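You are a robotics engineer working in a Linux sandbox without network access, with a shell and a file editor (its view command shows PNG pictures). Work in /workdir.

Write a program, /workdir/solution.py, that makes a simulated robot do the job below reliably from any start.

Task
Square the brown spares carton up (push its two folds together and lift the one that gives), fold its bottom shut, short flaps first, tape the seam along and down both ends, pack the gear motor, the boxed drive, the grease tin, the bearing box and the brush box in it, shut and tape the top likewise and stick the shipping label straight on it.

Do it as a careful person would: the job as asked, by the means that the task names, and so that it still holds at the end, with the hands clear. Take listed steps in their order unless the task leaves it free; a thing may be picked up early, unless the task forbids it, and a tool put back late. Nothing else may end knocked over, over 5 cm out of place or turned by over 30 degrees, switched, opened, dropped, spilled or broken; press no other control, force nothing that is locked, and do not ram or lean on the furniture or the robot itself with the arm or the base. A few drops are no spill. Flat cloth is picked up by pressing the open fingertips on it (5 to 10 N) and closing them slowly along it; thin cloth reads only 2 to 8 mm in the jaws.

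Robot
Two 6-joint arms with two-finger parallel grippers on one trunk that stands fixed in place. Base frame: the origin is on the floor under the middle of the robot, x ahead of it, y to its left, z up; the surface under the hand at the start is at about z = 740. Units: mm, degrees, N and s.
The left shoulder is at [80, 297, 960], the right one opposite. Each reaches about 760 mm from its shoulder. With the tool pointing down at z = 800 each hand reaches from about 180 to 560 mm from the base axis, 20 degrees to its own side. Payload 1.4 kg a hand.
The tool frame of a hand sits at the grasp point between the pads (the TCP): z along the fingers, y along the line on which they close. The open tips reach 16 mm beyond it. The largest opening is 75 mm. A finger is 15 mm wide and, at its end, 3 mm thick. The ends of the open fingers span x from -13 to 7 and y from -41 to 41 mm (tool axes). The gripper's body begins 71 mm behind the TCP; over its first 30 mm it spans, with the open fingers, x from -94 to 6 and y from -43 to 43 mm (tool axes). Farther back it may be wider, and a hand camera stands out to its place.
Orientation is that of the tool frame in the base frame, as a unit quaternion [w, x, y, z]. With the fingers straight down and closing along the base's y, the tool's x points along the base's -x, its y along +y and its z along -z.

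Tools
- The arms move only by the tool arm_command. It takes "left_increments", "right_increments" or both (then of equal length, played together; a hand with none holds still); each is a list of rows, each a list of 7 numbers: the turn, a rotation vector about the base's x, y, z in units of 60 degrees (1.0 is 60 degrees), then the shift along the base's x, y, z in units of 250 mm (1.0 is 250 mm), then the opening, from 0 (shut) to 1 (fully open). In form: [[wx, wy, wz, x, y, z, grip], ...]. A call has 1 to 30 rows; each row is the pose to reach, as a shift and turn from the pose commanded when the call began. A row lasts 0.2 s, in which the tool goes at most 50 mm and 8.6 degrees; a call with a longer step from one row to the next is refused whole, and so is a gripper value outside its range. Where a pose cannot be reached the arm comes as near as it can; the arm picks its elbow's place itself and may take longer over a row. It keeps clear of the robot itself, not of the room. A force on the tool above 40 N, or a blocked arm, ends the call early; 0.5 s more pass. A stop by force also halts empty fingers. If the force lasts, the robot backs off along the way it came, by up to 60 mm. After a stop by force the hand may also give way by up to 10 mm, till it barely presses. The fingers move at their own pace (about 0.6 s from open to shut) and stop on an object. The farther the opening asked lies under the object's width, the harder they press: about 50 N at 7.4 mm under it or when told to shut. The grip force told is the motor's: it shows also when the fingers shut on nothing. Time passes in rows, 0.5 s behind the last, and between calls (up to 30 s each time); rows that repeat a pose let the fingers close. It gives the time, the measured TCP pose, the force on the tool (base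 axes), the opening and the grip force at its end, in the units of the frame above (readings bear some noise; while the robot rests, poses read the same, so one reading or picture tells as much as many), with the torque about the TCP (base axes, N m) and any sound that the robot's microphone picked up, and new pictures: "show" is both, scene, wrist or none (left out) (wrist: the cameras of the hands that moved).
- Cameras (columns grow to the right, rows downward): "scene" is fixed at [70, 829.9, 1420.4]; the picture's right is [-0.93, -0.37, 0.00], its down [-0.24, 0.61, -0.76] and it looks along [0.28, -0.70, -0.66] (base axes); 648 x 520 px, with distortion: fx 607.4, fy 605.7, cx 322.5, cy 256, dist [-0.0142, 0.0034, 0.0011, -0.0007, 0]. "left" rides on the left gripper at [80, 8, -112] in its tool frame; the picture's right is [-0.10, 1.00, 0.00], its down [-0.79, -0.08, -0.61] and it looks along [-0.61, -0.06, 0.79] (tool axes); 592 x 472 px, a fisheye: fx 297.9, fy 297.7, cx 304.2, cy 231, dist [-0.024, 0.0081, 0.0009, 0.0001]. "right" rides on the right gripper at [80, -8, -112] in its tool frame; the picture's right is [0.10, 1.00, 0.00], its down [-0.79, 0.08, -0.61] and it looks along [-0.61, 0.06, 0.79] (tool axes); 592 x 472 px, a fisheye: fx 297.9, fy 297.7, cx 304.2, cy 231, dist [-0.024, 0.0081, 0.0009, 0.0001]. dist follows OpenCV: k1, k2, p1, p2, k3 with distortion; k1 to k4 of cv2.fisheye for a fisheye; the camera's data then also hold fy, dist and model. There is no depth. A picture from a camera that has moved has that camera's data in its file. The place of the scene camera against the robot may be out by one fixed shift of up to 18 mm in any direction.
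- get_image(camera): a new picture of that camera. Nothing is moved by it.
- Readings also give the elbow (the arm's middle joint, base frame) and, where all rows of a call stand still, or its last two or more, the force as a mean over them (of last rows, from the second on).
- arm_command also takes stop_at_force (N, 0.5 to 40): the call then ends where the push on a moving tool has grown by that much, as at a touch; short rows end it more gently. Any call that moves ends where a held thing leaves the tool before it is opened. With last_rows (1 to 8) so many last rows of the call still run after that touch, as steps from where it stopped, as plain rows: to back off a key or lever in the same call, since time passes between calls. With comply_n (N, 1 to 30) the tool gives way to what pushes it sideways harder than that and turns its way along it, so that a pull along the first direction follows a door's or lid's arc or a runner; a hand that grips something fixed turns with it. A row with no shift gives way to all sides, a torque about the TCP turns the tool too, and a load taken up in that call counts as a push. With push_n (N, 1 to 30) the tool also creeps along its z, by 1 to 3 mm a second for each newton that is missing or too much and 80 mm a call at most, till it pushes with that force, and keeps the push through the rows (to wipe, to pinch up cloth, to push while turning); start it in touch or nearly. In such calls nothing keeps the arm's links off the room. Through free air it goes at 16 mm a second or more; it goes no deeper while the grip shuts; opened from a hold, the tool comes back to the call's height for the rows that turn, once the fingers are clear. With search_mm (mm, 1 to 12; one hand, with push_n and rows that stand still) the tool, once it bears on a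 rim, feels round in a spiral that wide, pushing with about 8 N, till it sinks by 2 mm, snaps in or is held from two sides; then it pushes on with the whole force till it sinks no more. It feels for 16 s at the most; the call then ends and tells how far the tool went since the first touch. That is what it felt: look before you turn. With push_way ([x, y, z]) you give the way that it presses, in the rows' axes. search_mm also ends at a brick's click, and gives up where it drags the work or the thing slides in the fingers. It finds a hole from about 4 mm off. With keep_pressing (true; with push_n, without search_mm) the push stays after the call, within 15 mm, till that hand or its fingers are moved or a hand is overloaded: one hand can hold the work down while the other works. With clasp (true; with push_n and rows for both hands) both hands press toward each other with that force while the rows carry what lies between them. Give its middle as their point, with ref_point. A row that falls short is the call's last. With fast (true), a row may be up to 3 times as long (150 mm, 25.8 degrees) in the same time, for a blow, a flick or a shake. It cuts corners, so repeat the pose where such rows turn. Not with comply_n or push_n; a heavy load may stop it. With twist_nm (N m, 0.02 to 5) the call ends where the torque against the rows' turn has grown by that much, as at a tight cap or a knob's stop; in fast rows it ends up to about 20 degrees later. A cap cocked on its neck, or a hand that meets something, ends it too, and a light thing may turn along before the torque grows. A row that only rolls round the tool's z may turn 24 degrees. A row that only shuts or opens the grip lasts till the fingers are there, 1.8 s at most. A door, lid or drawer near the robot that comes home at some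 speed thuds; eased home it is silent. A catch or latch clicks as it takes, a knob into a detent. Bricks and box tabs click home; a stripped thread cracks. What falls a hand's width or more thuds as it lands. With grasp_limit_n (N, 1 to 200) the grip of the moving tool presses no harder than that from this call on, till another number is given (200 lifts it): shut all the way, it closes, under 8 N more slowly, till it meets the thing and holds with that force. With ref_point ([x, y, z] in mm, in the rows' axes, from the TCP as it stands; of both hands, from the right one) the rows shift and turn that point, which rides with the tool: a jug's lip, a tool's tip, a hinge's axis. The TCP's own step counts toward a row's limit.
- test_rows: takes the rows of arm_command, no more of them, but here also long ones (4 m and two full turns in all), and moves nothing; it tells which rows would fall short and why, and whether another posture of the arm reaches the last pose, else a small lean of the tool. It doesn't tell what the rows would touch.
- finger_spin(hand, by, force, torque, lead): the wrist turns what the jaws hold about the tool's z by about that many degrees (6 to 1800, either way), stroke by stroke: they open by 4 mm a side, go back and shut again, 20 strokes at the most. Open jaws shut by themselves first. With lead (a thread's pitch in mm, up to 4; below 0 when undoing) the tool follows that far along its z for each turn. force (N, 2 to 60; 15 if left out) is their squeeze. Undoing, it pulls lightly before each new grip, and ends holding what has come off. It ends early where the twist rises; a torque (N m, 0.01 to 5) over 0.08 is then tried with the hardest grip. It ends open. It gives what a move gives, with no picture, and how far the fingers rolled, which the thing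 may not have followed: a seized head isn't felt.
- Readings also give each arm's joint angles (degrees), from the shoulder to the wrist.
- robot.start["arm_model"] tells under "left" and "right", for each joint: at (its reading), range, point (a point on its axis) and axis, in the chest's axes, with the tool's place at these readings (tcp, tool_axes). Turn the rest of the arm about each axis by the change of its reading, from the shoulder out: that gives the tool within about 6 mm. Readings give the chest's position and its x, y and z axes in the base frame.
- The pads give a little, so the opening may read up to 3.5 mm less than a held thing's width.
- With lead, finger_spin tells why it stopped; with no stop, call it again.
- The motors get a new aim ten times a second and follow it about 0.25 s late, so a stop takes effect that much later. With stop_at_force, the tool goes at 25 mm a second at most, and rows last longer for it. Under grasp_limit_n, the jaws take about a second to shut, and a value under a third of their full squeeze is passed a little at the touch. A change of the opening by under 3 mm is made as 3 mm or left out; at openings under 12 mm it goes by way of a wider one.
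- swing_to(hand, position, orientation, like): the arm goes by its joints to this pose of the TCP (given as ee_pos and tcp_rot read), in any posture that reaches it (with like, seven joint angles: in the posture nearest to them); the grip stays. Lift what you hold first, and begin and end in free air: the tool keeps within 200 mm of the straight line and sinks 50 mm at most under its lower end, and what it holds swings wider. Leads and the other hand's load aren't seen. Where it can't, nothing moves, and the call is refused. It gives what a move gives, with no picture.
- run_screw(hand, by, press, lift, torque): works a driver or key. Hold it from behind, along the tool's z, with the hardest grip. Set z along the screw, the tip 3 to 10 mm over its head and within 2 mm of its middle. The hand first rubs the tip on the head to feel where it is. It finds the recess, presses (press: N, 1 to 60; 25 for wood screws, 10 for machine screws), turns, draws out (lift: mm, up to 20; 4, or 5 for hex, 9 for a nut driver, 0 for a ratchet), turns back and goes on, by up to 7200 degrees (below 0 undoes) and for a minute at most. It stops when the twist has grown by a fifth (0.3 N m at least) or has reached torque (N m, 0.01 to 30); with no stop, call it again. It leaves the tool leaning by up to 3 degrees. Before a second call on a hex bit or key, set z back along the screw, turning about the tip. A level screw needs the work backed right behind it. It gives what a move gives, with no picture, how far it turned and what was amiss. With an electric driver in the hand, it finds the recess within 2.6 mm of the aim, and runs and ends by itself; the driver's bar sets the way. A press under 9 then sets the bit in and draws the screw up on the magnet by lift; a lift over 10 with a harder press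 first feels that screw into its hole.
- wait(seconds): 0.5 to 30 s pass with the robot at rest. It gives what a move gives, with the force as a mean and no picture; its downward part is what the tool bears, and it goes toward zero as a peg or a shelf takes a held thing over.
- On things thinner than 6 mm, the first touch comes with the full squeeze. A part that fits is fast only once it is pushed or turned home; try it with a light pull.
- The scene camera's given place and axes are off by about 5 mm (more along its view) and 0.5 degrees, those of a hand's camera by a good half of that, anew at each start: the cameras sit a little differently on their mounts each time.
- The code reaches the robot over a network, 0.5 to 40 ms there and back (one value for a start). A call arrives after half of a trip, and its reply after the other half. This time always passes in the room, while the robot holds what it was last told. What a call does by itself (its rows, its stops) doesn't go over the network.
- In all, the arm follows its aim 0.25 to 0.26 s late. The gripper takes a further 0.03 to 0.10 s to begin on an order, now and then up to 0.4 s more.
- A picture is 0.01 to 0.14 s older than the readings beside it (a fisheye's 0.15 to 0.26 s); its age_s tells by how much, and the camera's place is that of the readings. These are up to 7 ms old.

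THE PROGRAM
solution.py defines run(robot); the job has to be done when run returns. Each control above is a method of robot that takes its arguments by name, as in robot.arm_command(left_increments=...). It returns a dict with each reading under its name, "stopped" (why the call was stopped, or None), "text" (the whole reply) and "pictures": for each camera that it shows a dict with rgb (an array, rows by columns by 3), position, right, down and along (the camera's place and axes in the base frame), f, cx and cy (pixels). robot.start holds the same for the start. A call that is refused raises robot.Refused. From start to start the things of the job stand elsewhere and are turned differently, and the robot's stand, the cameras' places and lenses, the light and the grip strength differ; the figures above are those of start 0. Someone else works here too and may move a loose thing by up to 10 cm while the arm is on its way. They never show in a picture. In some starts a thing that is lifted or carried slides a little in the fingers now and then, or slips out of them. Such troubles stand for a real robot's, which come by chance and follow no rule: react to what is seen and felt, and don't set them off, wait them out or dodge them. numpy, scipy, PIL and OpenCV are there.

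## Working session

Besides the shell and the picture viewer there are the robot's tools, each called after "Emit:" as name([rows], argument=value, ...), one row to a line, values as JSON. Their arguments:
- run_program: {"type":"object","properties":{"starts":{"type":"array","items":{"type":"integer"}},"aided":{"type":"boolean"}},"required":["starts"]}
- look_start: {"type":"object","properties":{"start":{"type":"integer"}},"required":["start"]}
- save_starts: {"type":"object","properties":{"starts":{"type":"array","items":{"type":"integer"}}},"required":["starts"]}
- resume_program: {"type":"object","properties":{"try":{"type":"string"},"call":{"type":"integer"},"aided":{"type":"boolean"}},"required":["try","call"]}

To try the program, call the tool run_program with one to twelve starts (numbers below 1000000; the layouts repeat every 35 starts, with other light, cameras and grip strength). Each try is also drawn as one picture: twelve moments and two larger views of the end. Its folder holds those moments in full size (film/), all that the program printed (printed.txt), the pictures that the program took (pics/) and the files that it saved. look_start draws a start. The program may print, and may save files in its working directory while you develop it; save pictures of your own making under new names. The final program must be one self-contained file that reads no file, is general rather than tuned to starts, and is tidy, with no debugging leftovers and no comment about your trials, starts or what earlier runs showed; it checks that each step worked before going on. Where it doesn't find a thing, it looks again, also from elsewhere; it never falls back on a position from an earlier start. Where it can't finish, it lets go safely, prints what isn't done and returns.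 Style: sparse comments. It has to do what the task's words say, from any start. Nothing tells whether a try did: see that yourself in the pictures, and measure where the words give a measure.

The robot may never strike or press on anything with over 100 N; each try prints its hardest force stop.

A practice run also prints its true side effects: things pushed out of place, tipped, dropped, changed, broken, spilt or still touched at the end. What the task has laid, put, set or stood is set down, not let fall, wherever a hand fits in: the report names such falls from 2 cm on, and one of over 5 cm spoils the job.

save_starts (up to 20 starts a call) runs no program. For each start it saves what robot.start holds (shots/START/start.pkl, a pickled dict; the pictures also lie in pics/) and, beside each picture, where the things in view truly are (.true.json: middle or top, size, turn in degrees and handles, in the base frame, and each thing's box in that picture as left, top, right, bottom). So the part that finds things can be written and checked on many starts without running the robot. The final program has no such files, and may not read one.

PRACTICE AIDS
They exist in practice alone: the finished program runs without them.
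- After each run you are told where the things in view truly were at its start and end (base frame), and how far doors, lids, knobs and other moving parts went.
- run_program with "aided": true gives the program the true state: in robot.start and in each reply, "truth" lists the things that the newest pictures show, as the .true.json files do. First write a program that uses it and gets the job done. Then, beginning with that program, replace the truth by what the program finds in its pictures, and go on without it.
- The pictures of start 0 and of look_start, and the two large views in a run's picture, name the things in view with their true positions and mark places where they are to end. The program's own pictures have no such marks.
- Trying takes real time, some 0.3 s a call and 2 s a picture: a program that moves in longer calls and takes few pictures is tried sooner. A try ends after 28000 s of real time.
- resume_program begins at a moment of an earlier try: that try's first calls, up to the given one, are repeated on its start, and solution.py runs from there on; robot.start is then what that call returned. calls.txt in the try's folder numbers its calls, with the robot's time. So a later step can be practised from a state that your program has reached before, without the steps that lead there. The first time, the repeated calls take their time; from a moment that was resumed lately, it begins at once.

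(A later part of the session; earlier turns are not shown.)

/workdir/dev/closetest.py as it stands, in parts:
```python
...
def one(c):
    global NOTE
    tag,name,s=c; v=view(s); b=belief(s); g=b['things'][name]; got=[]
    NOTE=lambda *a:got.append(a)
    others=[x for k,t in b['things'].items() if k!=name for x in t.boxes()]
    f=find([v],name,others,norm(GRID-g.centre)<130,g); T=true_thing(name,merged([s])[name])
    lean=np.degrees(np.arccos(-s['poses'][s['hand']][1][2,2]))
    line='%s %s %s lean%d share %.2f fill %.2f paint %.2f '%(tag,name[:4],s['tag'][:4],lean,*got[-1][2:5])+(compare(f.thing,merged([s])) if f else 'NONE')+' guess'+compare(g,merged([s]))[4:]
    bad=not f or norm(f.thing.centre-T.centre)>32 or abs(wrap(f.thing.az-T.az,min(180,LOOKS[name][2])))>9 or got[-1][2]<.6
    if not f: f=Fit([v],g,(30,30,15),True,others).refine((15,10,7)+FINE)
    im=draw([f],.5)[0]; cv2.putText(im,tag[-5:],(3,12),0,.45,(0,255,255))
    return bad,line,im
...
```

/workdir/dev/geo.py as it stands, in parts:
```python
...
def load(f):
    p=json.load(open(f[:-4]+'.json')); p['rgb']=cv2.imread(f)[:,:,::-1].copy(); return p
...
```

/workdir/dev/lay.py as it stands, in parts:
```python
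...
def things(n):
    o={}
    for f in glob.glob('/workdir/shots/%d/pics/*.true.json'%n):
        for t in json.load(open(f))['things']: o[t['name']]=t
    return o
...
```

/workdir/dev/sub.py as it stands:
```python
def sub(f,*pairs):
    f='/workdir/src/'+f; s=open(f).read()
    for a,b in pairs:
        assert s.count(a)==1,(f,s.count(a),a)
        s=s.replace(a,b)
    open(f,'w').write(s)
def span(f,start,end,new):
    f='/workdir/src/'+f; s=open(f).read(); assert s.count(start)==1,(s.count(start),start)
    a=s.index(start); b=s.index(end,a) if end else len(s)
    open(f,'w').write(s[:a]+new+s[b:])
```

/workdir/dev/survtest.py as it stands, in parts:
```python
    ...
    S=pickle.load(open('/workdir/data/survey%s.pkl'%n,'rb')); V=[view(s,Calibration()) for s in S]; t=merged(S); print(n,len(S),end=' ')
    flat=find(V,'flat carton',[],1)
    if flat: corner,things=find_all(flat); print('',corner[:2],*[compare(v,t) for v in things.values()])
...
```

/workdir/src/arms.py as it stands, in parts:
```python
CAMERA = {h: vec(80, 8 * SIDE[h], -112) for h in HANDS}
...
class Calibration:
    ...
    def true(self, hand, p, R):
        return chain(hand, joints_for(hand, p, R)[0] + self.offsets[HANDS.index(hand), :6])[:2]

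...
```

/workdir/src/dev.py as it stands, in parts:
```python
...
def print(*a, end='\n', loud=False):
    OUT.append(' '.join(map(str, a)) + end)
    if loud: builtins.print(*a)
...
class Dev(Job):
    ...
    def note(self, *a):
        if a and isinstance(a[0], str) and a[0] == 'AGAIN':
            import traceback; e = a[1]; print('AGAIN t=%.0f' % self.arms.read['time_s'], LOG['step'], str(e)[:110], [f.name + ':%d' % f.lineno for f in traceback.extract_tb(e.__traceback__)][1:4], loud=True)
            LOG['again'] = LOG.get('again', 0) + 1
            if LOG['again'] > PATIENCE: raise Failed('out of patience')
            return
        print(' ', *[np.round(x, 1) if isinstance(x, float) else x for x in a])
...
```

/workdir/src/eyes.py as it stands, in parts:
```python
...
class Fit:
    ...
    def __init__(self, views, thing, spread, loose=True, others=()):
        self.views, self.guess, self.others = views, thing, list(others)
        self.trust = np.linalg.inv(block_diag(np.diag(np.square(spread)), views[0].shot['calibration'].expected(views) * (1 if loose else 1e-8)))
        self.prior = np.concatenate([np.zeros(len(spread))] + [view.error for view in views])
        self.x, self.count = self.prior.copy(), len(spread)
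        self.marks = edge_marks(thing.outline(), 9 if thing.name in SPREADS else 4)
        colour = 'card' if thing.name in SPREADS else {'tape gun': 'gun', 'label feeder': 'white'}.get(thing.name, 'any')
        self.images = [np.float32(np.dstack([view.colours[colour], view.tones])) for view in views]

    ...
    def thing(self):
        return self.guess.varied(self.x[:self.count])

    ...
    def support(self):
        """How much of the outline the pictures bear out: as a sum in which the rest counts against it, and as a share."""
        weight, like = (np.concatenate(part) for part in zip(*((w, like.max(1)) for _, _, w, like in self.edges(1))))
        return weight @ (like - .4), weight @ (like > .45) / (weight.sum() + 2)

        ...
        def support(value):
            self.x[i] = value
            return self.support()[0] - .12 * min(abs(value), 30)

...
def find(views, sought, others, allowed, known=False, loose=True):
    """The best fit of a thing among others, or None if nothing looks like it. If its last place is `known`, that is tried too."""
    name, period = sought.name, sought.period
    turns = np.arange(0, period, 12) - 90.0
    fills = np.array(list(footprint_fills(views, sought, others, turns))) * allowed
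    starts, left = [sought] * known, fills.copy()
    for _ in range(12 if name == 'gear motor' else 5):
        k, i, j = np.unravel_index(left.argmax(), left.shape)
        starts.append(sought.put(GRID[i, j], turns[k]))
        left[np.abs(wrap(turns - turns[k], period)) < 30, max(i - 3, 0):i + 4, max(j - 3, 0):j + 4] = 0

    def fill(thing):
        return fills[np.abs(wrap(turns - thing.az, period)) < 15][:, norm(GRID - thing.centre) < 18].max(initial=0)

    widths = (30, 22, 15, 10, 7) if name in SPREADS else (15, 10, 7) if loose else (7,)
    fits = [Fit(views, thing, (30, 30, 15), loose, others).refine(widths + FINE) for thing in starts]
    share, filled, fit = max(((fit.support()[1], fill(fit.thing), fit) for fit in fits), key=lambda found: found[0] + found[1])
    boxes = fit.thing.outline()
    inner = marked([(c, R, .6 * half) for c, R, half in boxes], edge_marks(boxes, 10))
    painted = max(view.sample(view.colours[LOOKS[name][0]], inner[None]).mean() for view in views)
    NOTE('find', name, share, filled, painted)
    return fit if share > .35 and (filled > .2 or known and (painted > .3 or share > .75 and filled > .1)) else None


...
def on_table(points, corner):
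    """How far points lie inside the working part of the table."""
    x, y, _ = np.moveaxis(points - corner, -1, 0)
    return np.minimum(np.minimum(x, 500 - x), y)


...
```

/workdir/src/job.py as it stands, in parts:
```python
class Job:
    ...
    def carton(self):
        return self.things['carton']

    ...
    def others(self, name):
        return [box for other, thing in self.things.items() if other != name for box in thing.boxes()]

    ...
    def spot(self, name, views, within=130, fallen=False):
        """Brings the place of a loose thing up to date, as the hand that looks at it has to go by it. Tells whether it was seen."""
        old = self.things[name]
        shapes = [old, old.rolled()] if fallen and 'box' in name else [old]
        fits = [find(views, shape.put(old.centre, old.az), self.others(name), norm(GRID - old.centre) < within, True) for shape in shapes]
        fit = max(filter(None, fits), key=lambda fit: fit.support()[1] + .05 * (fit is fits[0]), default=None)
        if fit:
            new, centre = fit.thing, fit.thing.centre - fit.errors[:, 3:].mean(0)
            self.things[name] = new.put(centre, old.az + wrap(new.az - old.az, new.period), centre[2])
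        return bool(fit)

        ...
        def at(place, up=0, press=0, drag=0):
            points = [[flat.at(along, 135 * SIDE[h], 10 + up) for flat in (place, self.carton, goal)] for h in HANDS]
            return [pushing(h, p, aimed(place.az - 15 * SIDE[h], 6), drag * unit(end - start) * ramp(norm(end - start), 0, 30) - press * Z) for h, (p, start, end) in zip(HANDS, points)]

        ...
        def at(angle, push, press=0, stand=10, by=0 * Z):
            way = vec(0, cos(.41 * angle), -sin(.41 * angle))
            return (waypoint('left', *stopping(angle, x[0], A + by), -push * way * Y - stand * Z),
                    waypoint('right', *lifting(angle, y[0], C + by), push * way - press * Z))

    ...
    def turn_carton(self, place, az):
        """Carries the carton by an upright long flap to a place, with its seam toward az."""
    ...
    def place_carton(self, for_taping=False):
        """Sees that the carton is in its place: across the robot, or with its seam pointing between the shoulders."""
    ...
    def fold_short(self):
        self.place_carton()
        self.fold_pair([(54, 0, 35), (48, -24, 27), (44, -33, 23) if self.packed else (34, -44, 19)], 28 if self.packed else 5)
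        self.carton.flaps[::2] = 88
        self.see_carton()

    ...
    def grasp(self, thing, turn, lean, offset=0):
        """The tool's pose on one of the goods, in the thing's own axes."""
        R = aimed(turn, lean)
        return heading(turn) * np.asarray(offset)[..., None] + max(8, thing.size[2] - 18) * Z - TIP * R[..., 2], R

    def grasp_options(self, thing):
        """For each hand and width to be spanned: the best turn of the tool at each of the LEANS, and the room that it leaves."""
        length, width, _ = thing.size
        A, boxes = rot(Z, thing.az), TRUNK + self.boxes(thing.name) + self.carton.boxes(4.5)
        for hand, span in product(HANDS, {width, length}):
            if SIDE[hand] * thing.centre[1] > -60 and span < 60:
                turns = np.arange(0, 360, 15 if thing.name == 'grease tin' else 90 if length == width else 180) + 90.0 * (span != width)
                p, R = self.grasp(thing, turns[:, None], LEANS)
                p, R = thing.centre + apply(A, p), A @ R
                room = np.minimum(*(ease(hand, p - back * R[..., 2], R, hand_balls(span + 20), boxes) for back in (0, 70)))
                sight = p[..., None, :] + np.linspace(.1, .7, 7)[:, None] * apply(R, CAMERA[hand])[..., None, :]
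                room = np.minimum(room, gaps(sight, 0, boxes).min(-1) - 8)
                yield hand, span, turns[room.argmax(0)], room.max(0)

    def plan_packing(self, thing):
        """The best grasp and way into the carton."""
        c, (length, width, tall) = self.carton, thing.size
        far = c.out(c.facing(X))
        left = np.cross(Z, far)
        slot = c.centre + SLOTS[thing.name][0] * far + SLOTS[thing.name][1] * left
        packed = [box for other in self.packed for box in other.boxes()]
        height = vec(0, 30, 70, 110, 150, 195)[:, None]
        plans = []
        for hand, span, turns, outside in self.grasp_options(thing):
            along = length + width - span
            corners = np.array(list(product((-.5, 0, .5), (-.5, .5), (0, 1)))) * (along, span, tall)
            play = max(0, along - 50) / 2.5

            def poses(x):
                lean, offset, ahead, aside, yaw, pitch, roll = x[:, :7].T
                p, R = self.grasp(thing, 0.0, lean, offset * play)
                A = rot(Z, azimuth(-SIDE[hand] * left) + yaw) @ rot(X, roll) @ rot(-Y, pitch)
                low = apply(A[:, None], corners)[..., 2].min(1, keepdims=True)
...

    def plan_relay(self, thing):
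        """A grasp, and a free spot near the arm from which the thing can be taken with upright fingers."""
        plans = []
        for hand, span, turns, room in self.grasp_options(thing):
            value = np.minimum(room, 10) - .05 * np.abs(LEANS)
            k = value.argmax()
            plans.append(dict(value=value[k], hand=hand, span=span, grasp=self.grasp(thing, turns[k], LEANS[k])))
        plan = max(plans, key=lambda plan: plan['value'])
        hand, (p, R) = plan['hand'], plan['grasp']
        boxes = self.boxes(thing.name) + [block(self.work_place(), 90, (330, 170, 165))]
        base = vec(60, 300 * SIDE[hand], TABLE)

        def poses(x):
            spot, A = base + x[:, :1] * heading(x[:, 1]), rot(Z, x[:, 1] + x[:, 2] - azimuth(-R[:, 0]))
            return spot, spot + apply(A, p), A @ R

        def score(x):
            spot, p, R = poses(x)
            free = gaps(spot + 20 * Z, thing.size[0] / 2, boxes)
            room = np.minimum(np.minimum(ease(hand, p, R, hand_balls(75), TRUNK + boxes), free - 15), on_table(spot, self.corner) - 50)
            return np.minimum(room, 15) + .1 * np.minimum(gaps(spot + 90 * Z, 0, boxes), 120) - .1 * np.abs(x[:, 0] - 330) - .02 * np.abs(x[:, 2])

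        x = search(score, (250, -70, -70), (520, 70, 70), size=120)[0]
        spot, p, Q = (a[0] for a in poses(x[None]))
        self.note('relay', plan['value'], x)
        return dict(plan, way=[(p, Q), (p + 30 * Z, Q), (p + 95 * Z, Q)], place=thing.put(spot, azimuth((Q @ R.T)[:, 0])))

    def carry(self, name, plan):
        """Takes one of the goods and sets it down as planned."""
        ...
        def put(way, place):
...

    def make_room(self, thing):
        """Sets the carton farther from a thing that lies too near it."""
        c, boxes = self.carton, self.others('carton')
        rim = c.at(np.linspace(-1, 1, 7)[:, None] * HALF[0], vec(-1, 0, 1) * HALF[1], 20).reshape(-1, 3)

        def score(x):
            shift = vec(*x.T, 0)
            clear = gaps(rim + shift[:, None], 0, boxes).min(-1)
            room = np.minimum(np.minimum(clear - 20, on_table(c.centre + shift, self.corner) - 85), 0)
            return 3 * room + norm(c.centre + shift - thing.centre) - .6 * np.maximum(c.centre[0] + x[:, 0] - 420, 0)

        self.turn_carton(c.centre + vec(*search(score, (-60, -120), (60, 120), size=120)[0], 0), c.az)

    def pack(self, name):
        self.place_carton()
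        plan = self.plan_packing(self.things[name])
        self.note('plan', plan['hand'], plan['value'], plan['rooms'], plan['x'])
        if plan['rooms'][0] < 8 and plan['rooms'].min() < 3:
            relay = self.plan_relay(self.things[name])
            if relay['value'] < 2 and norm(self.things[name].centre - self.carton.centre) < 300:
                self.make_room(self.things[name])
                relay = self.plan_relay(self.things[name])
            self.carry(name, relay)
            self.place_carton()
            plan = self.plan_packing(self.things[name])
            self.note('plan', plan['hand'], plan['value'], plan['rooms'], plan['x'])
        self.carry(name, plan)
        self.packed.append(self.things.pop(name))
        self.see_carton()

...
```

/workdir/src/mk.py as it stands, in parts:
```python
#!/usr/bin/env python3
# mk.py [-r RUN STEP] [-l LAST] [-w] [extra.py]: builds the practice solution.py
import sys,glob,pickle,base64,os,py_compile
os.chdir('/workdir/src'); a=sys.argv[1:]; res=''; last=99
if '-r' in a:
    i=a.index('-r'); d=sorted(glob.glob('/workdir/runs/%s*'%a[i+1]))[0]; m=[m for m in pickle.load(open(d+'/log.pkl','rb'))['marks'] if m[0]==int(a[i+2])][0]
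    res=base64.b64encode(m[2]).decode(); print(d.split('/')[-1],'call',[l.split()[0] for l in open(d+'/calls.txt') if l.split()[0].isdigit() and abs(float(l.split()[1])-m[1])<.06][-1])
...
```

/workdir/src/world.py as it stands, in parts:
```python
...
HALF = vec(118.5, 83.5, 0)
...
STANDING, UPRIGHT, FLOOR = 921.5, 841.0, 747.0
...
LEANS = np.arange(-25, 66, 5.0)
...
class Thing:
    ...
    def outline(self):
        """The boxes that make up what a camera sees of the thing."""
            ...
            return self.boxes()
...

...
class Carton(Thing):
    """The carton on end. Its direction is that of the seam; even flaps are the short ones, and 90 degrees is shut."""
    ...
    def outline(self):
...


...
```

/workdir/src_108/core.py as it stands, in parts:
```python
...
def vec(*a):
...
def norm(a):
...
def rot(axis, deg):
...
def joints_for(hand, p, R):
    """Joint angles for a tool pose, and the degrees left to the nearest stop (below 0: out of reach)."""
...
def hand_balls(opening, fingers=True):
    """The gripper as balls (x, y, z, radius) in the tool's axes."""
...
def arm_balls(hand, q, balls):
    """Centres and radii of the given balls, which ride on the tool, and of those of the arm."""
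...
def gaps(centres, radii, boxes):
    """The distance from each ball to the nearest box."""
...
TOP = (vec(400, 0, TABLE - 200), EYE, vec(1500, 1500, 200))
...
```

View /tmp/m.png

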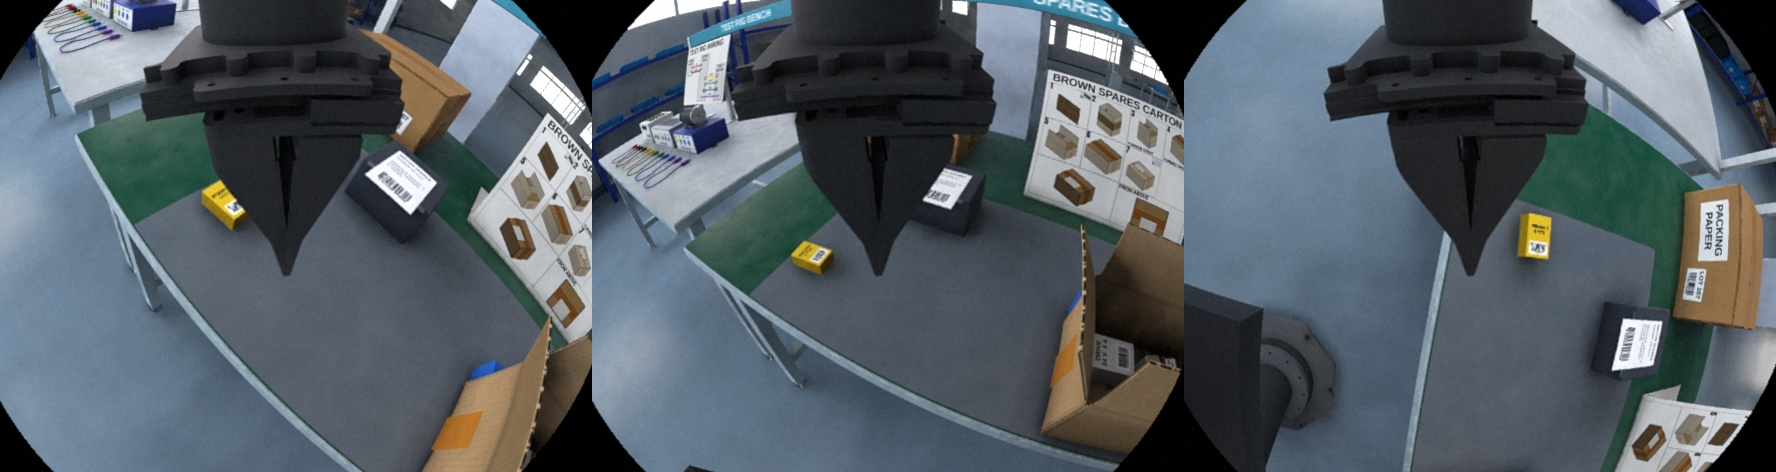

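```bash
cd /workdir; cat > /tmp/e3.py <<'EOF'
exec(open('/workdir/dev/sub.py').read())
sub('eyes.py',
("    boxes = fit.thing.outline()\n    inner","    boxes, fit.value = fit.thing.outline(), share + filled\n    inner"),
("        self.x, self.count = self.prior.copy(), len(spread)\n","        self.x, self.count, self.value = self.prior.copy(), len(spread), 0\n"))
sub('job.py',("key=lambda fit: fit.support()[1] + .05 * (fit is fits[0])","key=lambda fit: fit.value + .05 * (fit is fits[0])"))
EOF
python3 /tmp/e3.py; sed -i "s/find(\[v\],name,others,norm(GRID-g.centre)<130,g)/find([v],g,others,norm(GRID-g.centre)<130,True)/" dev/closetest.py; sed -i "s/find(V,'flat carton',\[\],1)/find(V,Thing('flat carton',X,0),[],1)/" dev/survtest.py; cd src; ./mk.py -w -p 5; cd ..; ls shots | tr '\n' ' '; dev/dryall.sh 22 24 15 18 0 4; cd /tmp/dry; for n in 22 24 15 18 0 4; do echo == $n; grep -E "stand |REACH|FAILED|AGAIN|Error|sim |turn |relay" $n.txt | cut -c1-200; done
```

```text
0 1 10 11 12 13 14 15 16 17 18 19 2 20 21 22 23 24 25 26 27 28 29 3 30 31 32 33 34 35 36 4 5 6 7 8 9 == 22
[3] stand the carton up t=69
  stand {'left': (array([40.8, -0.1, 19.2]), np.float64(10.043922199056567)), 'right': (array([60. ,  0. ,  6.2]), np.float64(10.011245602077025))}
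  turn 12.4 left 78.4
  turn 14.3 left 28.9
  relay 7.8 [356.4   7.8   1.8]
  turn 13.0 left 72.2
  !! REACH ('square the carton', 'right') 0 [478. -37. 798.] [31. 76. 24. 78. 89. 17.]
  !! REACH ('tape the bottom', 'right') 0 [268. 150. 935.] [ 72.  35. 139. -88.  97. -56.]
  !! REACH ('pack the boxed drive', 'left') 0 [436. 577. 827.] [-35.  73.  24.  87.  86. -32.]
  !! REACH ('pack the grease tin', 'right') 0 [ 594. -320.  824.] [   9.   76.   24.   84.  111. -107.]
  !! REACH ('tape the top', 'right') -1 [231. 153. 837.] [ 75.  47. 139. -89.  96. -42.]
  sim 829 s, cpu 28 s
== 24
[3] stand the carton up t=68
  stand {'left': (array([57.2, -0. ,  6.5]), np.float64(10.022261451064907)), 'right': (array([42.7,  0.1, 20.1]), np.float64(9.955274404267534))}
  turn 12.6 left 59.4
  turn 13.7 right 35.3
  relay 6.8 [353.4   0.7  27.3]
  relay 8.1 [353.1   0.8  -2.2]
  turn 12.8 left 66.0
  !! REACH ('tape the bottom', 'right') 0 [273. 107. 924.] [ 71.  30. 147. -88. 103. -56.]
  !! REACH ('pack the brush box', 'left') 1 [654. 379. 856.] [ -4.  70.  27.  55. 112.  35.]
  !! REACH ('tape the top', 'right') -1 [226. 113. 815.] [ 75.  44. 146. -89.  98. -38.]
  sim 834 s, cpu 28 s
== 15
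[3] stand the carton up t=66
  stand {'left': (array([43.3,  0.3,  0.8]), np.float64(10.021012211112648)), 'right': (array([41.2, -0.4,  2.7]), np.float64(10.05515228413708))}
  turn 12.6 left 65.2
  turn 14.0 left 40.1
  relay 9.0 [330.   19.    0.1]
  turn 13.1 left 66.0
  !! REACH ('tape the bottom', 'right') 0 [222. 106. 931.] [ 81.  27. 150. -88. 112. -56.]
  !! REACH ('tape the top', 'right') -1 [183. 110. 826.] [ 83.  41. 149. -89. 107. -37.]
  sim 810 s, cpu 26 s
== 18
[3] stand the carton up t=68
  stand {'left': (array([41.1,  0. ,  6.8]), np.float64(10.099994993142168)), 'right': (array([44.6, -0.2,  4.4]), np.float64(9.987819847882974))}
  turn 12.5 left 71.1
  turn 14.1 left 38.8
  relay 8.0 [330.3   2.8  -0.2]
  relay 8.9 [336.   26.2  -2.1]
  turn 13.1 left 66.6
  !! REACH ('tape the bottom', 'right') 0 [218. 111. 933.] [ 82.  27. 149. -88. 112. -56.]
  !! REACH ('pack the bearing box', 'left') 0 [540. 493. 813.] [-23.  74.  24.  74.  81. -27.]
  !! REACH ('tape the top', 'right') -1 [178. 115. 828.] [ 84.  42. 149. -89. 107. -37.]
  sim 833 s, cpu 28 s
== 0
[3] stand the carton up t=65
  stand {'left': (array([44.2, -0.1,  0. ]), np.float64(10.014921476281259)), 'right': (array([33.8, -0. , 11.3]), np.float64(10.059006804031007))}
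  turn 12.6 left 66.1
  turn 14.0 left 40.2
  turn 13.1 left 66.1
  !! REACH ('tape the bottom', 'right') 0 [222. 107. 932.] [ 81.  27. 150. -88. 112. -56.]
  !! REACH ('tape the top', 'right') -1 [182. 111. 826.] [ 83.  42. 149. -89. 107. -37.]
  sim 787 s, cpu 27 s
== 4
[3] stand the carton up t=66
  stand {'left': (array([43.4, -0.1,  6. ]), np.float64(9.921376072777463)), 'right': (array([42.6,  0.1,  6.8]), np.float64(10.013150573904799))}
  turn 12.7 left 60.0
  turn 14.1 left 38.9
  relay -14.8 [329.9  14.1   0.1]
  turn 13.1 left 66.0
  !! REACH ('tape the bottom', 'right') 0 [223. 106. 931.] [ 81.  27. 150. -88. 112. -56.]
  !! REACH ('pack the grease tin', 'right') 0 [ 613. -423.  872.] [  -3.   70.   24.   79.  108. -112.]
  !! REACH ('tape the top', 'right') -1 [183. 110. 826.] [ 83.  42. 149. -89. 107. -37.]
  sim 822 s, cpu 27 s
```

```bash
cd /workdir; for a in "108_start28 3" "108_start26 3" "108_start24 16" "108_start25 14"; do echo "== $a"; python3 dev/replay.py $a 2>&1 | cut -c1-200 | head -40; done
```

```text
== 108_start28 3
stand the carton up
  stand {'left': (array([57.4, -0.1,  8.8]), np.float64(10.057947632806446)), 'right': (array([53.3, -0.1, 12. ]), np.float64(10.004362836916812))}
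     r rest to [ 290. -290. 1040.] room 11 [(129, 'carton', 0, 'row 0/6', 'ball', -55), (271, 'gear m', 0, 'row 5/6', 'ball', -55)]
     l stand_up to [316.  36. 922.] room 10 [(23, 'carton', 0, 'row 25/27', 'ball', -55), (161, 'boxed ', 0, 'row 26/27', 'ball', -21)]
Traceback (most recent call last):
  File "/workdir/dev/replay.py", line 39, in <module>
    try: st[0]()
         ~~~~~^^
  File "<string>", line 265, in stand_up
  File "/workdir/dev/replay.py", line 17, in move
    rows=self.rows(ways,speed,turn); who=[f.f_code.co_name for f in (sys._getframe(1),sys._getframe(2),sys._getframe(3),sys._getframe(4))]
                                                                                                       ~~~~~~~~~~~~~^^^
ValueError: call stack is not deep enough
== 108_start26 3
stand the carton up
  stand {'left': (array([44.2, -0.2, 14.7]), np.float64(10.017876377423192)), 'right': (array([52.1,  0. , 12.5]), np.float64(10.047877029386182))}
     l rest to [ 290.  290. 1040.] room 16 [(123, 'carton', 0, 'row 0/5', 'ball', -70), (289, 'bearin', 0, 'row 4/5', 'ball', -70)]
     r stand_up to [291. -25. 922.] room 10 [(32, 'carton', 0, 'row 16/17', 'ball', -70), (188, 'gear m', 0, 'row 16/17', 'ball', -20)]
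Traceback (most recent call last):
  File "/workdir/dev/replay.py", line 39, in <module>
    try: st[0]()
         ~~~~~^^
  File "<string>", line 265, in stand_up
  File "/workdir/dev/replay.py", line 17, in move
    rows=self.rows(ways,speed,turn); who=[f.f_code.co_name for f in (sys._getframe(1),sys._getframe(2),sys._getframe(3),sys._getframe(4))]
                                                                                                       ~~~~~~~~~~~~~^^^
ValueError: call stack is not deep enough
== 108_start24 16
fold the short top flaps
  fork [24.1  1.8  1.9] 13.0
     l fold_pair to [431. 262. 827.] room 20 [(36, 'carton', 1, 'row 11/14', 'ball', -55), (55, 'carton', 3, 'row 5/14', 'ball', -55)]
     r fold_pair to [ 431. -268.  827.] room 20 [(27, 'tape g', 0, 'row 13/14', 'ball', -45), (38, 'carton', 5, 'row 10/14', 'ball', -70)]
Traceback (most recent call last):
  File "/workdir/dev/replay.py", line 39, in <module>
    try: st[0]()
         ~~~~~^^
  File "<string>", line 370, in fold_short
  File "<string>", line 358, in fold_pair
  File "/workdir/dev/replay.py", line 17, in move
    rows=self.rows(ways,speed,turn); who=[f.f_code.co_name for f in (sys._getframe(1),sys._getframe(2),sys._getframe(3),sys._getframe(4))]
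                                                                                                                        ~~~~~~~~~~~~~^^^
ValueError: call stack is not deep enough
== 108_start25 14
pack the bearing box
  plan left -19.5 [-3.9 13.9  8.1 19.7  4.6] [-25.    0.    2.6  -3.3   2.2  10.2  -7.7   0.2  -0.3  32.  -15.2   8. ]
  relay -5.2 [330.  40. -11.]
  turn 14.8 right 0.0
     l rest to [ 290.  290. 1040.] room 18 [(104, 'carton', 3, 'row 0/5', 'ball', -70), (117, 'carton', 1, 'row 0/5', 'ball', -70)]
     r turn_carton to [304.   1. 961.] room 12 [(33, 'carton', 3, 'row 2/3', 'ball', -55), (106, 'carton', 2, 'row 2/3', 'ball', -55)]
     r turn_carton to [304.   1. 901.] room 15 [(21, 'carton', 3, 'row 2/5', 'ball', -52), (50, 'carton', 2, 'row 4/5', 'ball', -55)]
     r pinch to [304.   1. 901.] room 25 [(-3, 'carton', 3, 'row 0/1', 'ball', -51), (44, 'carton', 2, 'row 0/1', 'ball', -70)]
     r turn_carton to [ 338. -119.  915.] room 22 [(-4, 'carton', 3, 'row 2/13', 'ball', -69), (28, 'carton', 5, 'row 12/13', 'ball', -70)]
     r turn_carton to [ 338. -119.  901.] room 28 [(17, 'carton', 3, 'row 2/3', 'ball', -62), (20, 'carton', 5, 'row 2/3', 'ball', -70)]
     r grip to [ 338. -119.  901.] room 30 [(16, 'carton', 3, 'row 0/1', 'ball', -51), (47, 'carton', 2, 'row 0/1', 'ball', -70)]
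     r release to [ 338. -119.  961.] room 17 [(16, 'carton', 3, 'row 0/3', 'ball', -54), (66, 'carton', 2, 'row 0/3', 'ball', -55)]
     l look to [ 408.    7. 1015.] room 19 [(102, 'carton', 3, 'row 7/8', 'ball', -70), (107, 'carton', 1, 'row 7/8', 'ball', -71)]
     r look to [ 327. -169. 1029.] room 18 [(34, 'carton', 3, 'row 0/8', 'ball', -70), (114, 'carton', 2, 'row 0/8', 'ball', -70)]
  relay 10.0 [329.9  31.5   0. ]
     r rest to [ 290. -290. 1040.] room 20 [(93, 'carton', 3, 'row 0/7', 'ball', -70), (124, 'carton', 5, 'row 4/7', 'ball', -55)]
     l carry to [340. 201. 841.] room 18 [(58, 'bearin', 0, 'row 11/12', 'ball', -71), (62, 'carton', 1, 'row 11/12', 'ball', -45)]
Traceback (most recent call last):
  File "/workdir/dev/replay.py", line 39, in <module>
    try: st[0]()
         ~~~~~^^
  File "<string>", line 920, in pack
  File "<string>", line 884, in carry
  File "/workdir/dev/replay.py", line 17, in move
    rows=self.rows(ways,speed,turn); who=[f.f_code.co_name for f in (sys._getframe(1),sys._getframe(2),sys._getframe(3),sys._getframe(4))]
                                                                                                                        ~~~~~~~~~~~~~^^^
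ValueError: call stack is not deep enough
```

```bash
cd /workdir; python3 - <<'EOF'
s=open('dev/replay.py').read()
s=s.replace("who=[f.f_code.co_name for f in (sys._getframe(1),sys._getframe(2),sys._getframe(3),sys._getframe(4))]","import traceback; who=[f.name for f in traceback.extract_stack()[-2::-1]]+['']*3")
open('dev/replay.py','w').write(s)
EOF
for a in "108_start28 3 2" "108_start24 16" "108_start25 14"; do echo "== $a"; python3 dev/replay.py $a 2>&1 | cut -c1-170 | grep -v -E " look to| rest to" | tail -32; done; grep -A8 "pack the grease" /tmp/dry/4.txt | cut -c1-200
```

```text
== 108_start28 3 2
stand the carton up
  stand {'left': (array([57.4, -0.1,  8.8]), np.float64(10.057947632806446)), 'right': (array([53.3, -0.1, 12. ]), np.float64(10.004362836916812))}
     l stand_up to [316.  36. 922.] room 10 [(23, 'carton', 0, 'row 25/27', 'ball', -55), (161, 'boxed ', 0, 'row 26/27', 'ball', -21)]
     l stand_up to [ 482.   -2. 1007.] room 12 [(-22, 'carton', 0, 'row 4/19', 'ball', -55), (157, 'boxed ', 0, 'row 2/19', 'ball', -21)]
     l pinch to [ 482.   -2. 1007.] room 46 [(73, 'carton', 0, 'row 0/1', 'ball', -21), (239, 'label ', 0, 'row 0/1', 'ball', -21)]
     l stand_up to [ 453.   -1. 1051.] room 35 [(84, 'carton', 0, 'row 0/8', 'ball', -21), (248, 'label ', 0, 'row 0/8', 'ball', -21)]
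     l stand_up to [546.  13. 984.] room 16 [(60, 'carton', 0, 'row 14/15', 'ball', -21), (197, 'label ', 0, 'row 14/15', 'ball', -20)]
     l grip to [546.  13. 984.] room 16 [(5, 'carton', 1, 'row 0/1', 'ball', -17), (5, 'carton', 7, 'row 0/1', 'ball', -17)]
     l release to [ 538.   63. 1044.] room 10 [(17, 'carton', 7, 'row 0/4', 'ball', -70), (22, 'carton', 1, 'row 0/4', 'ball', -16)]
fold the short bottom flaps
  fork [15.1  8.5 11.4] 12.4
     l fold_pair to [419. 181. 952.] room 14 [(26, 'carton', 1, 'row 19/20', 'ball', -55), (57, 'carton', 0, 'row 19/20', 'ball', -55)]
     r fold_pair to [ 475. -185.  952.] room 10 [(26, 'carton', 5, 'row 19/20', 'ball', -70), (57, 'carton', 4, 'row 19/20', 'ball', -70)]
     l fold_pair to [424. 151. 950.] room 40 [(-4, 'carton', 1, 'row 2/3', 'ball', -55), (48, 'carton', 0, 'row 2/3', 'ball', -55)]
     r fold_pair to [ 471. -155.  950.] room 24 [(-3, 'carton', 5, 'row 2/3', 'ball', -70), (48, 'carton', 4, 'row 2/3', 'ball', -70)]
     l track to [428. 123. 949.] room 40 [(-8, 'carton', 1, 'row 1/3', 'ball', -51), (24, 'carton', 0, 'row 2/3', 'ball', -70)]
     r track to [ 466. -127.  949.] room 26 [(-7, 'carton', 5, 'row 1/3', 'ball', -66), (24, 'carton', 4, 'row 2/3', 'ball', -55)]
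     l track to [431. 104. 944.] room 40 [(0, 'carton', 1, 'row 0/2', 'ball', -48), (4, 'carton', 0, 'row 1/2', 'ball', -70)]
     r track to [ 463. -107.  944.] room 27 [(0, 'carton', 5, 'row 0/2', 'ball', -63), (4, 'carton', 4, 'row 1/2', 'ball', -55)]
     l track to [432.  98. 924.] room 40 [(-1, 'carton', 1, 'row 1/2', 'ball', -29), (1, 'carton', 0, 'row 1/2', 'ball', -70)]
     r track to [ 463. -102.  924.] room 28 [(-2, 'carton', 5, 'row 1/2', 'ball', -60), (0, 'carton', 4, 'row 1/2', 'ball', -55)]
     l track to [432. 100. 909.] room 39 [(-11, 'carton', 1, 'row 1/2', 'ball', -29), (4, 'carton', 0, 'row 0/2', 'ball', -70)]
     r track to [ 463. -104.  909.] room 29 [(-11, 'carton', 5, 'row 1/2', 'ball', -26), (3, 'carton', 4, 'row 0/2', 'ball', -55)]
     l track to [431. 106. 891.] room 37 [(-14, 'carton', 1, 'row 1/2', 'ball', -33), (12, 'carton', 0, 'row 0/2', 'ball', -70)]
     r track to [ 464. -110.  890.] room 29 [(-13, 'carton', 5, 'row 0/2', 'ball', -26), (12, 'carton', 4, 'row 0/2', 'ball', -55)]
     l track to [429. 120. 876.] room 36 [(-13, 'carton', 1, 'row 0/2', 'ball', -29), (14, 'carton', 7, 'row 1/2', 'ball', -45)]
     r track to [ 466. -124.  876.] room 28 [(-13, 'carton', 5, 'row 1/2', 'ball', -26), (16, 'carton', 4, 'row 1/2', 'ball', -63)]
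     l fold_pair to [419. 186. 987.] room 36 [(-14, 'carton', 1, 'row 1/13', 'ball', -33), (6, 'carton', 0, 'row 4/13', 'ball', -70)]
     r fold_pair to [ 476. -190.  987.] room 14 [(-13, 'carton', 5, 'row 2/13', 'ball', -26), (6, 'carton', 4, 'row 4/13', 'ball', -55)]
== 108_start24 16
fold the short top flaps
  fork [24.1  1.8  1.9] 13.0
     l fold_pair to [431. 262. 827.] room 20 [(36, 'carton', 1, 'row 11/14', 'ball', -55), (55, 'carton', 3, 'row 5/14', 'ball', -55)]
     r fold_pair to [ 431. -268.  827.] room 20 [(27, 'tape g', 0, 'row 13/14', 'ball', -45), (38, 'carton', 5, 'row 10/14', 'ball', -70)]
     l fold_pair to [431. 216. 827.] room 33 [(7, 'carton', 1, 'row 3/4', 'ball', -49), (61, 'carton', 0, 'row 3/4', 'ball', -55)]
     r fold_pair to [ 431. -222.  827.] room 32 [(32, 'tape g', 0, 'row 0/4', 'ball', -45), (39, 'carton', 5, 'row 3/4', 'ball', -62)]
     l track to [431. 202. 858.] room 34 [(-3, 'carton', 1, 'row 1/3', 'ball', -52), (58, 'carton', 0, 'row 1/3', 'ball', -55)]
     r track to [ 431. -208.  858.] room 34 [(12, 'carton', 5, 'row 2/3', 'ball', -64), (58, 'carton', 4, 'row 1/3', 'ball', -70)]
     l track to [431. 182. 872.] room 34 [(12, 'carton', 1, 'row 0/3', 'ball', -55), (57, 'carton', 0, 'row 1/3', 'ball', -55)]
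     r track to [ 431. -188.  872.] room 34 [(-3, 'carton', 5, 'row 1/3', 'ball', -69), (57, 'carton', 4, 'row 1/3', 'ball', -70)]
     l track to [431. 152. 870.] room 34 [(18, 'carton', 1, 'row 2/3', 'ball', -61), (46, 'carton', 7, 'row 2/3', 'ball', -45)]
     r track to [ 431. -158.  870.] room 34 [(6, 'carton', 5, 'row 0/3', 'ball', -64), (44, 'carton', 7, 'row 2/3', 'ball', -60)]
     l track to [431. 124. 869.] room 35 [(-1, 'carton', 1, 'row 2/3', 'ball', -57), (24, 'carton', 0, 'row 2/3', 'ball', -70)]
     r track to [ 431. -130.  869.] room 35 [(16, 'carton', 5, 'row 2/3', 'ball', -28), (25, 'carton', 4, 'row 2/3', 'ball', -55)]
     l track to [431. 104. 864.] room 35 [(-7, 'carton', 1, 'row 1/2', 'ball', -60), (4, 'carton', 0, 'row 1/2', 'ball', -70)]
     r track to [ 431. -110.  864.] room 35 [(-2, 'carton', 5, 'row 1/2', 'ball', -28), (5, 'carton', 4, 'row 1/2', 'ball', -55)]
     l track to [431.  99. 844.] room 36 [(-7, 'carton', 1, 'row 1/2', 'ball', -26), (1, 'carton', 0, 'row 1/2', 'ball', -70)]
     r track to [ 431. -104.  844.] room 36 [(-11, 'carton', 5, 'row 1/2', 'ball', -40), (1, 'carton', 4, 'row 1/2', 'ball', -55)]
     l track to [431. 100. 829.] room 35 [(-11, 'carton', 1, 'row 1/2', 'ball', -26), (4, 'carton', 0, 'row 0/2', 'ball', -70)]
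     r track to [ 431. -106.  829.] room 35 [(-13, 'carton', 5, 'row 1/2', 'ball', -25), (4, 'carton', 4, 'row 0/2', 'ball', -55)]
     l track to [431. 107. 810.] room 34 [(-14, 'carton', 1, 'row 0/2', 'ball', -38), (12, 'carton', 0, 'row 0/2', 'ball', -70)]
     r track to [ 431. -113.  810.] room 34 [(-24, 'carton', 5, 'row 1/2', 'ball', -25), (13, 'carton', 4, 'row 0/2', 'ball', -55)]
     l track to [431. 111. 804.] room 34 [(-8, 'carton', 1, 'row 0/1', 'ball', -38), (14, 'carton', 7, 'row 0/1', 'ball', -41)]
     r track to [ 431. -117.  804.] room 34 [(-24, 'carton', 5, 'row 0/1', 'ball', -25), (14, 'carton', 7, 'row 0/1', 'ball', -38)]
     l fold_pair to [431. 187. 907.] room 32 [(-14, 'carton', 1, 'row 1/12', 'ball', -38), (6, 'carton', 0, 'row 3/12', 'ball', -70)]
     r fold_pair to [ 431. -193.  907.] room 31 [(-24, 'carton', 5, 'row 0/12', 'ball', -25), (7, 'carton', 4, 'row 3/12', 'ball', -55)]
== 108_start25 14
     l carry to [340. 201. 861.] room 37 [(59, 'brush ', 0, 'row 0/6', 'ball', -55), (66, 'carton', 1, 'row 3/6', 'ball', -41)]
  lifted 21 [-0.  0.  0.]
     l put to [341. 473. 861.] room 34 [(76, 'label ', 1, 'row 3/9', 'ball', -66), (88, 'label ', 0, 'row 3/9', 'ball', -60)]
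     l put to [341. 473. 796.] room 36 [(139, 'label ', 0, 'row 4/5', 'ball', -37), (142, 'label ', 1, 'row 4/5', 'ball', -33)]
     l put to [341. 473. 766.] room 41 [(130, 'label ', 0, 'row 4/5', 'ball', -37), (134, 'label ', 1, 'row 4/5', 'ball', -33)]
  down [0. 0. 0.]
     l grip to [341. 473. 766.] room 41 [(-4, 'bearin', 0, 'row 0/1', 'ball', -71), (130, 'label ', 0, 'row 0/1', 'ball', -37)]
     l put to [341. 473. 861.] room 34 [(-3, 'bearin', 0, 'row 0/6', 'ball', -71), (134, 'label ', 0, 'row 0/6', 'ball', -37)]
  turn 14.8 right -0.2
     r turn_carton to [ 338. -119.  961.] room 17 [(33, 'carton', 3, 'row 9/10', 'ball', -55), (103, 'carton', 5, 'row 4/10', 'ball', -55)]
     r turn_carton to [ 338. -119.  901.] room 20 [(21, 'carton', 3, 'row 2/5', 'ball', -52), (50, 'carton', 2, 'row 4/5', 'ball', -55)]
     r pinch to [ 338. -119.  901.] room 30 [(-3, 'carton', 3, 'row 0/1', 'ball', -51), (44, 'carton', 2, 'row 0/1', 'ball', -70)]
     r turn_carton to [303.  -0. 915.] room 22 [(-5, 'carton', 3, 'row 1/13', 'ball', -52), (39, 'carton', 1, 'row 12/13', 'ball', -51)]
     r turn_carton to [303.  -0. 901.] room 23 [(19, 'carton', 3, 'row 2/3', 'ball', -46), (32, 'carton', 1, 'row 2/3', 'ball', -51)]
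     r grip to [303.  -0. 901.] room 25 [(16, 'carton', 3, 'row 0/1', 'ball', -51), (47, 'carton', 2, 'row 0/1', 'ball', -70)]
     r release to [303.  -0. 961.] room 12 [(16, 'carton', 3, 'row 0/3', 'ball', -54), (66, 'carton', 2, 'row 0/3', 'ball', -55)]
  plan left -9.1 [38.5 21.1  7.3 19.   4.9] [-19.7  -0.    2.3  -2.6   2.4   9.9  -7.3   0.2  -0.4  30.9 -21.6   5.5]
     l carry to [357. 446. 836.] room 20 [(53, 'bearin', 0, 'row 14/15', 'ball', -56), (55, 'label ', 0, 'row 14/15', 'ball', -60)]
     l carry to [350. 459. 795.] room 39 [(16, 'bearin', 0, 'row 4/5', 'ball', -56), (48, 'label ', 1, 'row 4/5', 'ball', -38)]
  trail [-0.  0. -0.] [-0.  0. -0.]
     l carry to [344. 468. 765.] room 44 [(11, 'bearin', 0, 'row 1/4', 'ball', -56), (48, 'label ', 1, 'row 0/4', 'ball', -38)]
  trail [-0.  0. -0.] [ 0.  0. -0.]
     l track to [344. 468. 765.] room 45 [(11, 'bearin', 0, 'row 0/1', 'ball', -54), (54, 'label ', 1, 'row 0/1', 'ball', -38)]
     l grip to [344. 468. 765.] room 45 [(-16, 'bearin', 0, 'row 0/1', 'ball', -70), (54, 'label ', 1, 'row 0/1', 'ball', -38)]
     l carry to [344. 468. 860.] room 35 [(54, 'label ', 1, 'row 0/6', 'ball', -38), (57, 'label ', 0, 'row 0/6', 'ball', -38)]
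  lifted 21 [ 0. -0.  0.]
     l put to [392.  -6. 979.] room 27 [(68, 'carton', 7, 'row 12/14', 'ball', -70), (80, 'label ', 1, 'row 0/14', 'ball', -60)]
     l put to [360.  57. 814.] room 21 [(18, 'carton', 3, 'row 12/13', 'ball', -29), (23, 'carton', 7, 'row 12/13', 'ball', -12)]
     l put to [355.  68. 784.] room 23 [(7, 'carton', 7, 'row 4/5', 'ball', -12), (8, 'carton', 1, 'row 4/5', 'ball', -20)]
  down [-0. -0.  0.]
     l grip to [355.  68. 784.] room 26 [(-5, 'bearin', 0, 'row 0/1', 'ball', -56), (7, 'carton', 7, 'row 0/1', 'ball', -12)]
     l put to [392.  -6. 979.] room 21 [(6, 'bearin', 0, 'row 0/14', 'ball', -71), (12, 'carton', 7, 'row 0/14', 'ball', -12)]
[13] pack the grease tin t=419
  plan right -7.7 [ 6.2 19.1  7.4  7.3  5.3] [-18.9  -0.6   8.   -2.   -1.    9.4   5.5   0.3   0.1  25.5  14.4   0.2]
  trail [ 0. -0. -0.] [ 0. -0. -0.]
  trail [ 0. -0. -0.] [ 0. -0.  0.]
  lifted 2.7 [-0.  0.  0.]
  down [0. 0. 0.]
[14] pack the bearing box t=443
  plan left -8.7 [14.6 17.9  7.4 21.3  4.7] [-15.6  -0.    3.3  -3.5   0.9   7.9  -6.9   0.3  -0.4  34.5  -6.9   4.9]
  trail [-0.  0. -0.] [-0.  0. -0.]
--
  !! REACH ('pack the grease tin', 'right') 0 [ 613. -423.  872.] [  -3.   70.   24.   79.  108. -112.]
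  !! REACH ('tape the top', 'right') -1 [183. 110. 826.] [ 83.  42. 149. -89. 107. -37.]
  sim 822 s, cpu 27 s
```

```bash
cd /workdir; grep -B3 -A3 "relay -14" /tmp/dry/4.txt | cut -c1-200; ls -d runs/*start4 ; grep -h "relay" runs/*start4/log.txt | head; cat > /tmp/t4.py <<'EOF'
import json,glob
o={}
for f in glob.glob('/workdir/shots/4/pics/*.true.json'):
    for t in json.load(open(f))['things']: o[t['name']]=t
for k,t in o.items(): print(k,t.get('centre'),t.get('yaw'))
EOF
python3 /tmp/t4.py; python3 dev/top.py 4 28 >/dev/null 2>&1
```

```text
  down [ 0. -0.  0.]
[15] pack the brush box t=475
  plan left -53.8 [-41.6  10.1  10.7  19.1   7.8] [-24.9  -0.5   1.9   2.3   2.   15.   -6.9   0.2   0.4  29.8   1.    2. ]
  relay -14.8 [329.9  14.1   0.1]
  trail [-0.  0. -0.] [-0.  0. -0.]
  trail [-0.  0. -0.] [-0.  0.  0.]
  lifted 2.7 [ 0. -0.  0.]
runs/096_start4
brown spares carton [485.0, 80.0, 742.0] -90.0
gear motor [432.0, -445.0, 760.0] 63.0
brown spares carton inside None -90.0
boxed drive [483.0, 433.0, 756.0] 19.0
grease tin [615.0, -428.0, 760.0] 2.0
bearing box [488.0, 323.0, 754.0] 118.0
brush box [681.0, 168.0, 751.0] -39.0
shipping label [605.0, 295.0, 815.0] -90.0
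red tape gun [509.0, -296.0, 769.0] 10.0
brown spares carton right bottom flap [398.0, -115.0, 745.0] Nonegrep: runs/*start4/log.txt: No such file or directory
```

```bash
cd /workdir; cat > /tmp/e4.py <<'EOF'
exec(open('/workdir/dev/sub.py').read())
sub('job.py',
("def grasp_options(self, thing):","def grasp_options(self, thing, carton):"),
("TRUNK + self.boxes(thing.name) + self.carton.boxes(4.5)","TRUNK + self.boxes(thing.name, 'carton') + carton.boxes(4.5)"),
("in self.grasp_options(thing):\n            along","in self.grasp_options(thing, c):\n            along"))
span('job.py',"    def plan_relay(self, thing):","        hand, (p, R) = plan['hand']",'''    def easiest_grasp(self, thing, carton):
        plans = []
        for hand, span, turns, room in self.grasp_options(thing, carton):
            value = np.minimum(room, 10) - .05 * np.abs(LEANS)
            k = value.argmax()
            plans.append(dict(value=value[k], hand=hand, span=span, grasp=self.grasp(thing, turns[k], LEANS[k])))
        return max(plans, key=lambda plan: plan['value'])

    def plan_relay(self, thing):
        """A grasp, and a free spot near the arm from which the thing can be taken with upright fingers."""
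        plan = self.easiest_grasp(thing, self.carton)
''')
span('job.py',"    def make_room(self, thing):","    def pack(self, name):",'''    def make_room(self, thing):
        """Sets the carton aside if it is in the way of taking a thing."""
        c, boxes = self.carton, self.others('carton')
        rim = c.at(np.linspace(-1, 1, 7)[:, None] * HALF[0], vec(-1, 0, 1) * HALF[1], 20)

        def value(shift):
            aside = c.put(c.centre + shift, c.az)
            room = min(gaps(rim + shift, 0, boxes).min() - 15, on_table(aside.centre, self.corner) - 85, 470 - aside.centre[0], 0)
            return min(self.easiest_grasp(thing, aside)['value'], 5) + shift.any() * (room - 1.5 - .01 * norm(shift))

        shift = max((vec(x, y, 0) for x in (0, -50, 50) for y in (0, -65, 65, -130, 130)), key=value)
        self.note('room', shift, value(shift), value(0 * shift))
        if shift.any():
            self.turn_carton(c.centre + shift, c.az)

''')
span('job.py',"            relay = self.plan_relay(self.things[name])\n            if relay","            self.place_carton()\n            plan","""            self.make_room(self.things[name])
            self.carry(name, self.plan_relay(self.things[name]))
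""")
EOF
python3 /tmp/e4.py; cd src; ./mk.py -w -p 5; cd ..; dev/dryall.sh 4 3 2 25 6 8 9 10; cd /tmp/dry; for n in 4 3 2 25 6 8 9 10; do echo == $n; grep -E "FAILED|AGAIN|Error|sim |relay|room" $n.txt | cut -c1-200; done; cd /workdir; python3 dev/replay.py 108_start25 14 | grep -E "^  [a-z]"
```

```text
== 4
  room [0. 0. 0.] -14.8 -14.8
  relay -14.8 [329.9  14.1   0.1]
  sim 822 s, cpu 27 s
== 3
  sim 795 s, cpu 27 s
== 2
  room [0. 0. 0.] 5.0 5.0
  relay 8.5 [356.6   5.2   2.2]
  sim 839 s, cpu 28 s
== 25
  room [50.  0.  0.] 3.0 -6.4
  relay 9.1 [330.   34.9   0.3]
  room [0. 0. 0.] 5.0 5.0
  relay 10.0 [330.   34.9   0.3]
  sim 854 s, cpu 27 s
== 6
  sim 785 s, cpu 25 s
== 8
  room [0. 0. 0.] 5.0 5.0
  relay 8.2 [355.    0.1   0.8]
  sim 819 s, cpu 29 s
== 9
  room [0. 0. 0.] 5.0 5.0
  relay 8.8 [355.3  -0.7   4.3]
  sim 817 s, cpu 26 s
== 10
  sim 798 s, cpu 24 s
  plan left -19.5 [-3.9 13.9  8.1 19.7  4.6] [-25.    0.    2.6  -3.3   2.2  10.2  -7.7   0.2  -0.3  32.  -15.2   8. ]
  room [50.  0.  0.] 3.0 -5.2
  turn 14.7 left 0.0
  relay 9.8 [329.9  31.5   0. ]
  trail [ 0. -0. -0.] [ 0. -0. -0.]
  trail [ 0. -0. -0.] [ 0. -0. -0.]
  lifted 21 [-0.  0.  0.]
  down [0. 0. 0.]
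  turn 14.7 left -0.2
  plan left -9.1 [38.5 21.1  7.3 19.   4.9] [-19.7  -0.    2.3  -2.6   2.4   9.9  -7.3   0.2  -0.4  30.9 -21.6   5.5]
  trail [ 0.  0. -0.] [-0.  0.  0.]
  trail [ 0.  0. -0.] [-0.  0.  0.]
  lifted 21 [ 0. -0.  0.]
  down [ 0. -0.  0.]
```

```bash
cd /workdir; cat > /tmp/t4.py <<'EOF'
exec(open('/workdir/dev/vt.py').read())
fe=Thing('label feeder',(631,295),0); th=Thing('brush box',(681,168),51); c=Carton((385,0),90,UPRIGHT,(-40,0,-40,0))
job=Job.__new__(Job); job.things={'label feeder':fe,'brush box':th,'carton':c}; job.corner=vec(280,-700,740)
for turn in (0,180,90,270):
  for lean in (20,30,40,50,60,65):
    p,R=job.grasp(th,float(turn),float(lean)); A=rot(Z,th.az); p,R=th.centre+A@p,A@R; span=36 if turn%180==0 else 56
    q,room=joints_for('left',p,R); C,r=arm_balls('left',q,hand_balls(span+20))
    sight=p+np.linspace(.1,.7,7)[:,None]*(R@CAMERA['left'])
    if room>-40: print(turn,lean,q.round(),round(room),'feeder',gaps(C,r,fe.boxes()).min().round(),'carton',gaps(C,r,c.boxes()).min().round(),'sight',gaps(sight,0,job.boxes('brush box')).min().round(), 'table',gaps(C,r,[TOP]).min().round())
EOF
python3 /tmp/t4.py; ls runs/096_start4; python3 - <<'EOF'
import pickle
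import glob
for f in glob.glob('/workdir/runs/096_start4/printed.txt'): print(open(f).read()[:600])
EOF
```

```text
0 50 [ 22.  89.  14.  58. 137.  64.] -30 feeder 30.0 carton 15.0 sight 87.0 table 3.0
0 60 [ 24.  92.  14.  50. 147.  62.] -20 feeder 37.0 carton -9.0 sight 88.0 table -22.0
0 65 [ 25.  93.  14.  46. 152.  59.] -16 feeder 40.0 carton -22.0 sight 88.0 table -37.0
270 30 [ 10.  86.  14.  53.  76. -26.] -21 feeder -16.0 carton 70.0 sight 2.0 table 4.0
270 40 [  8.  74.  44.  27.  71. -25.] 10 feeder -13.0 carton 86.0 sight -3.0 table 4.0
270 50 [  7.  66.  65.   4.  66. -22.] 20 feeder -17.0 carton 78.0 sight -6.0 table 3.0
270 60 [  5.  64.  77. -17.  61. -19.] 27 feeder -20.0 carton 59.0 sight -6.0 table -23.0
270 65 [  4.  65.  82. -27.  59. -16.] 29 feeder -23.0 carton 56.0 sight 3.0 table -37.0
calls.txt
film
film.png
log.pkl
pics
printed.txt
solution.py
[0] look round t=0
[1] square the carton t=3
  opened 5.7 394.2 18.6
  tube c[508.  -3. 824.] az22 tip90 lean89 w[92.1]  guess [485.    0.7] 0
```

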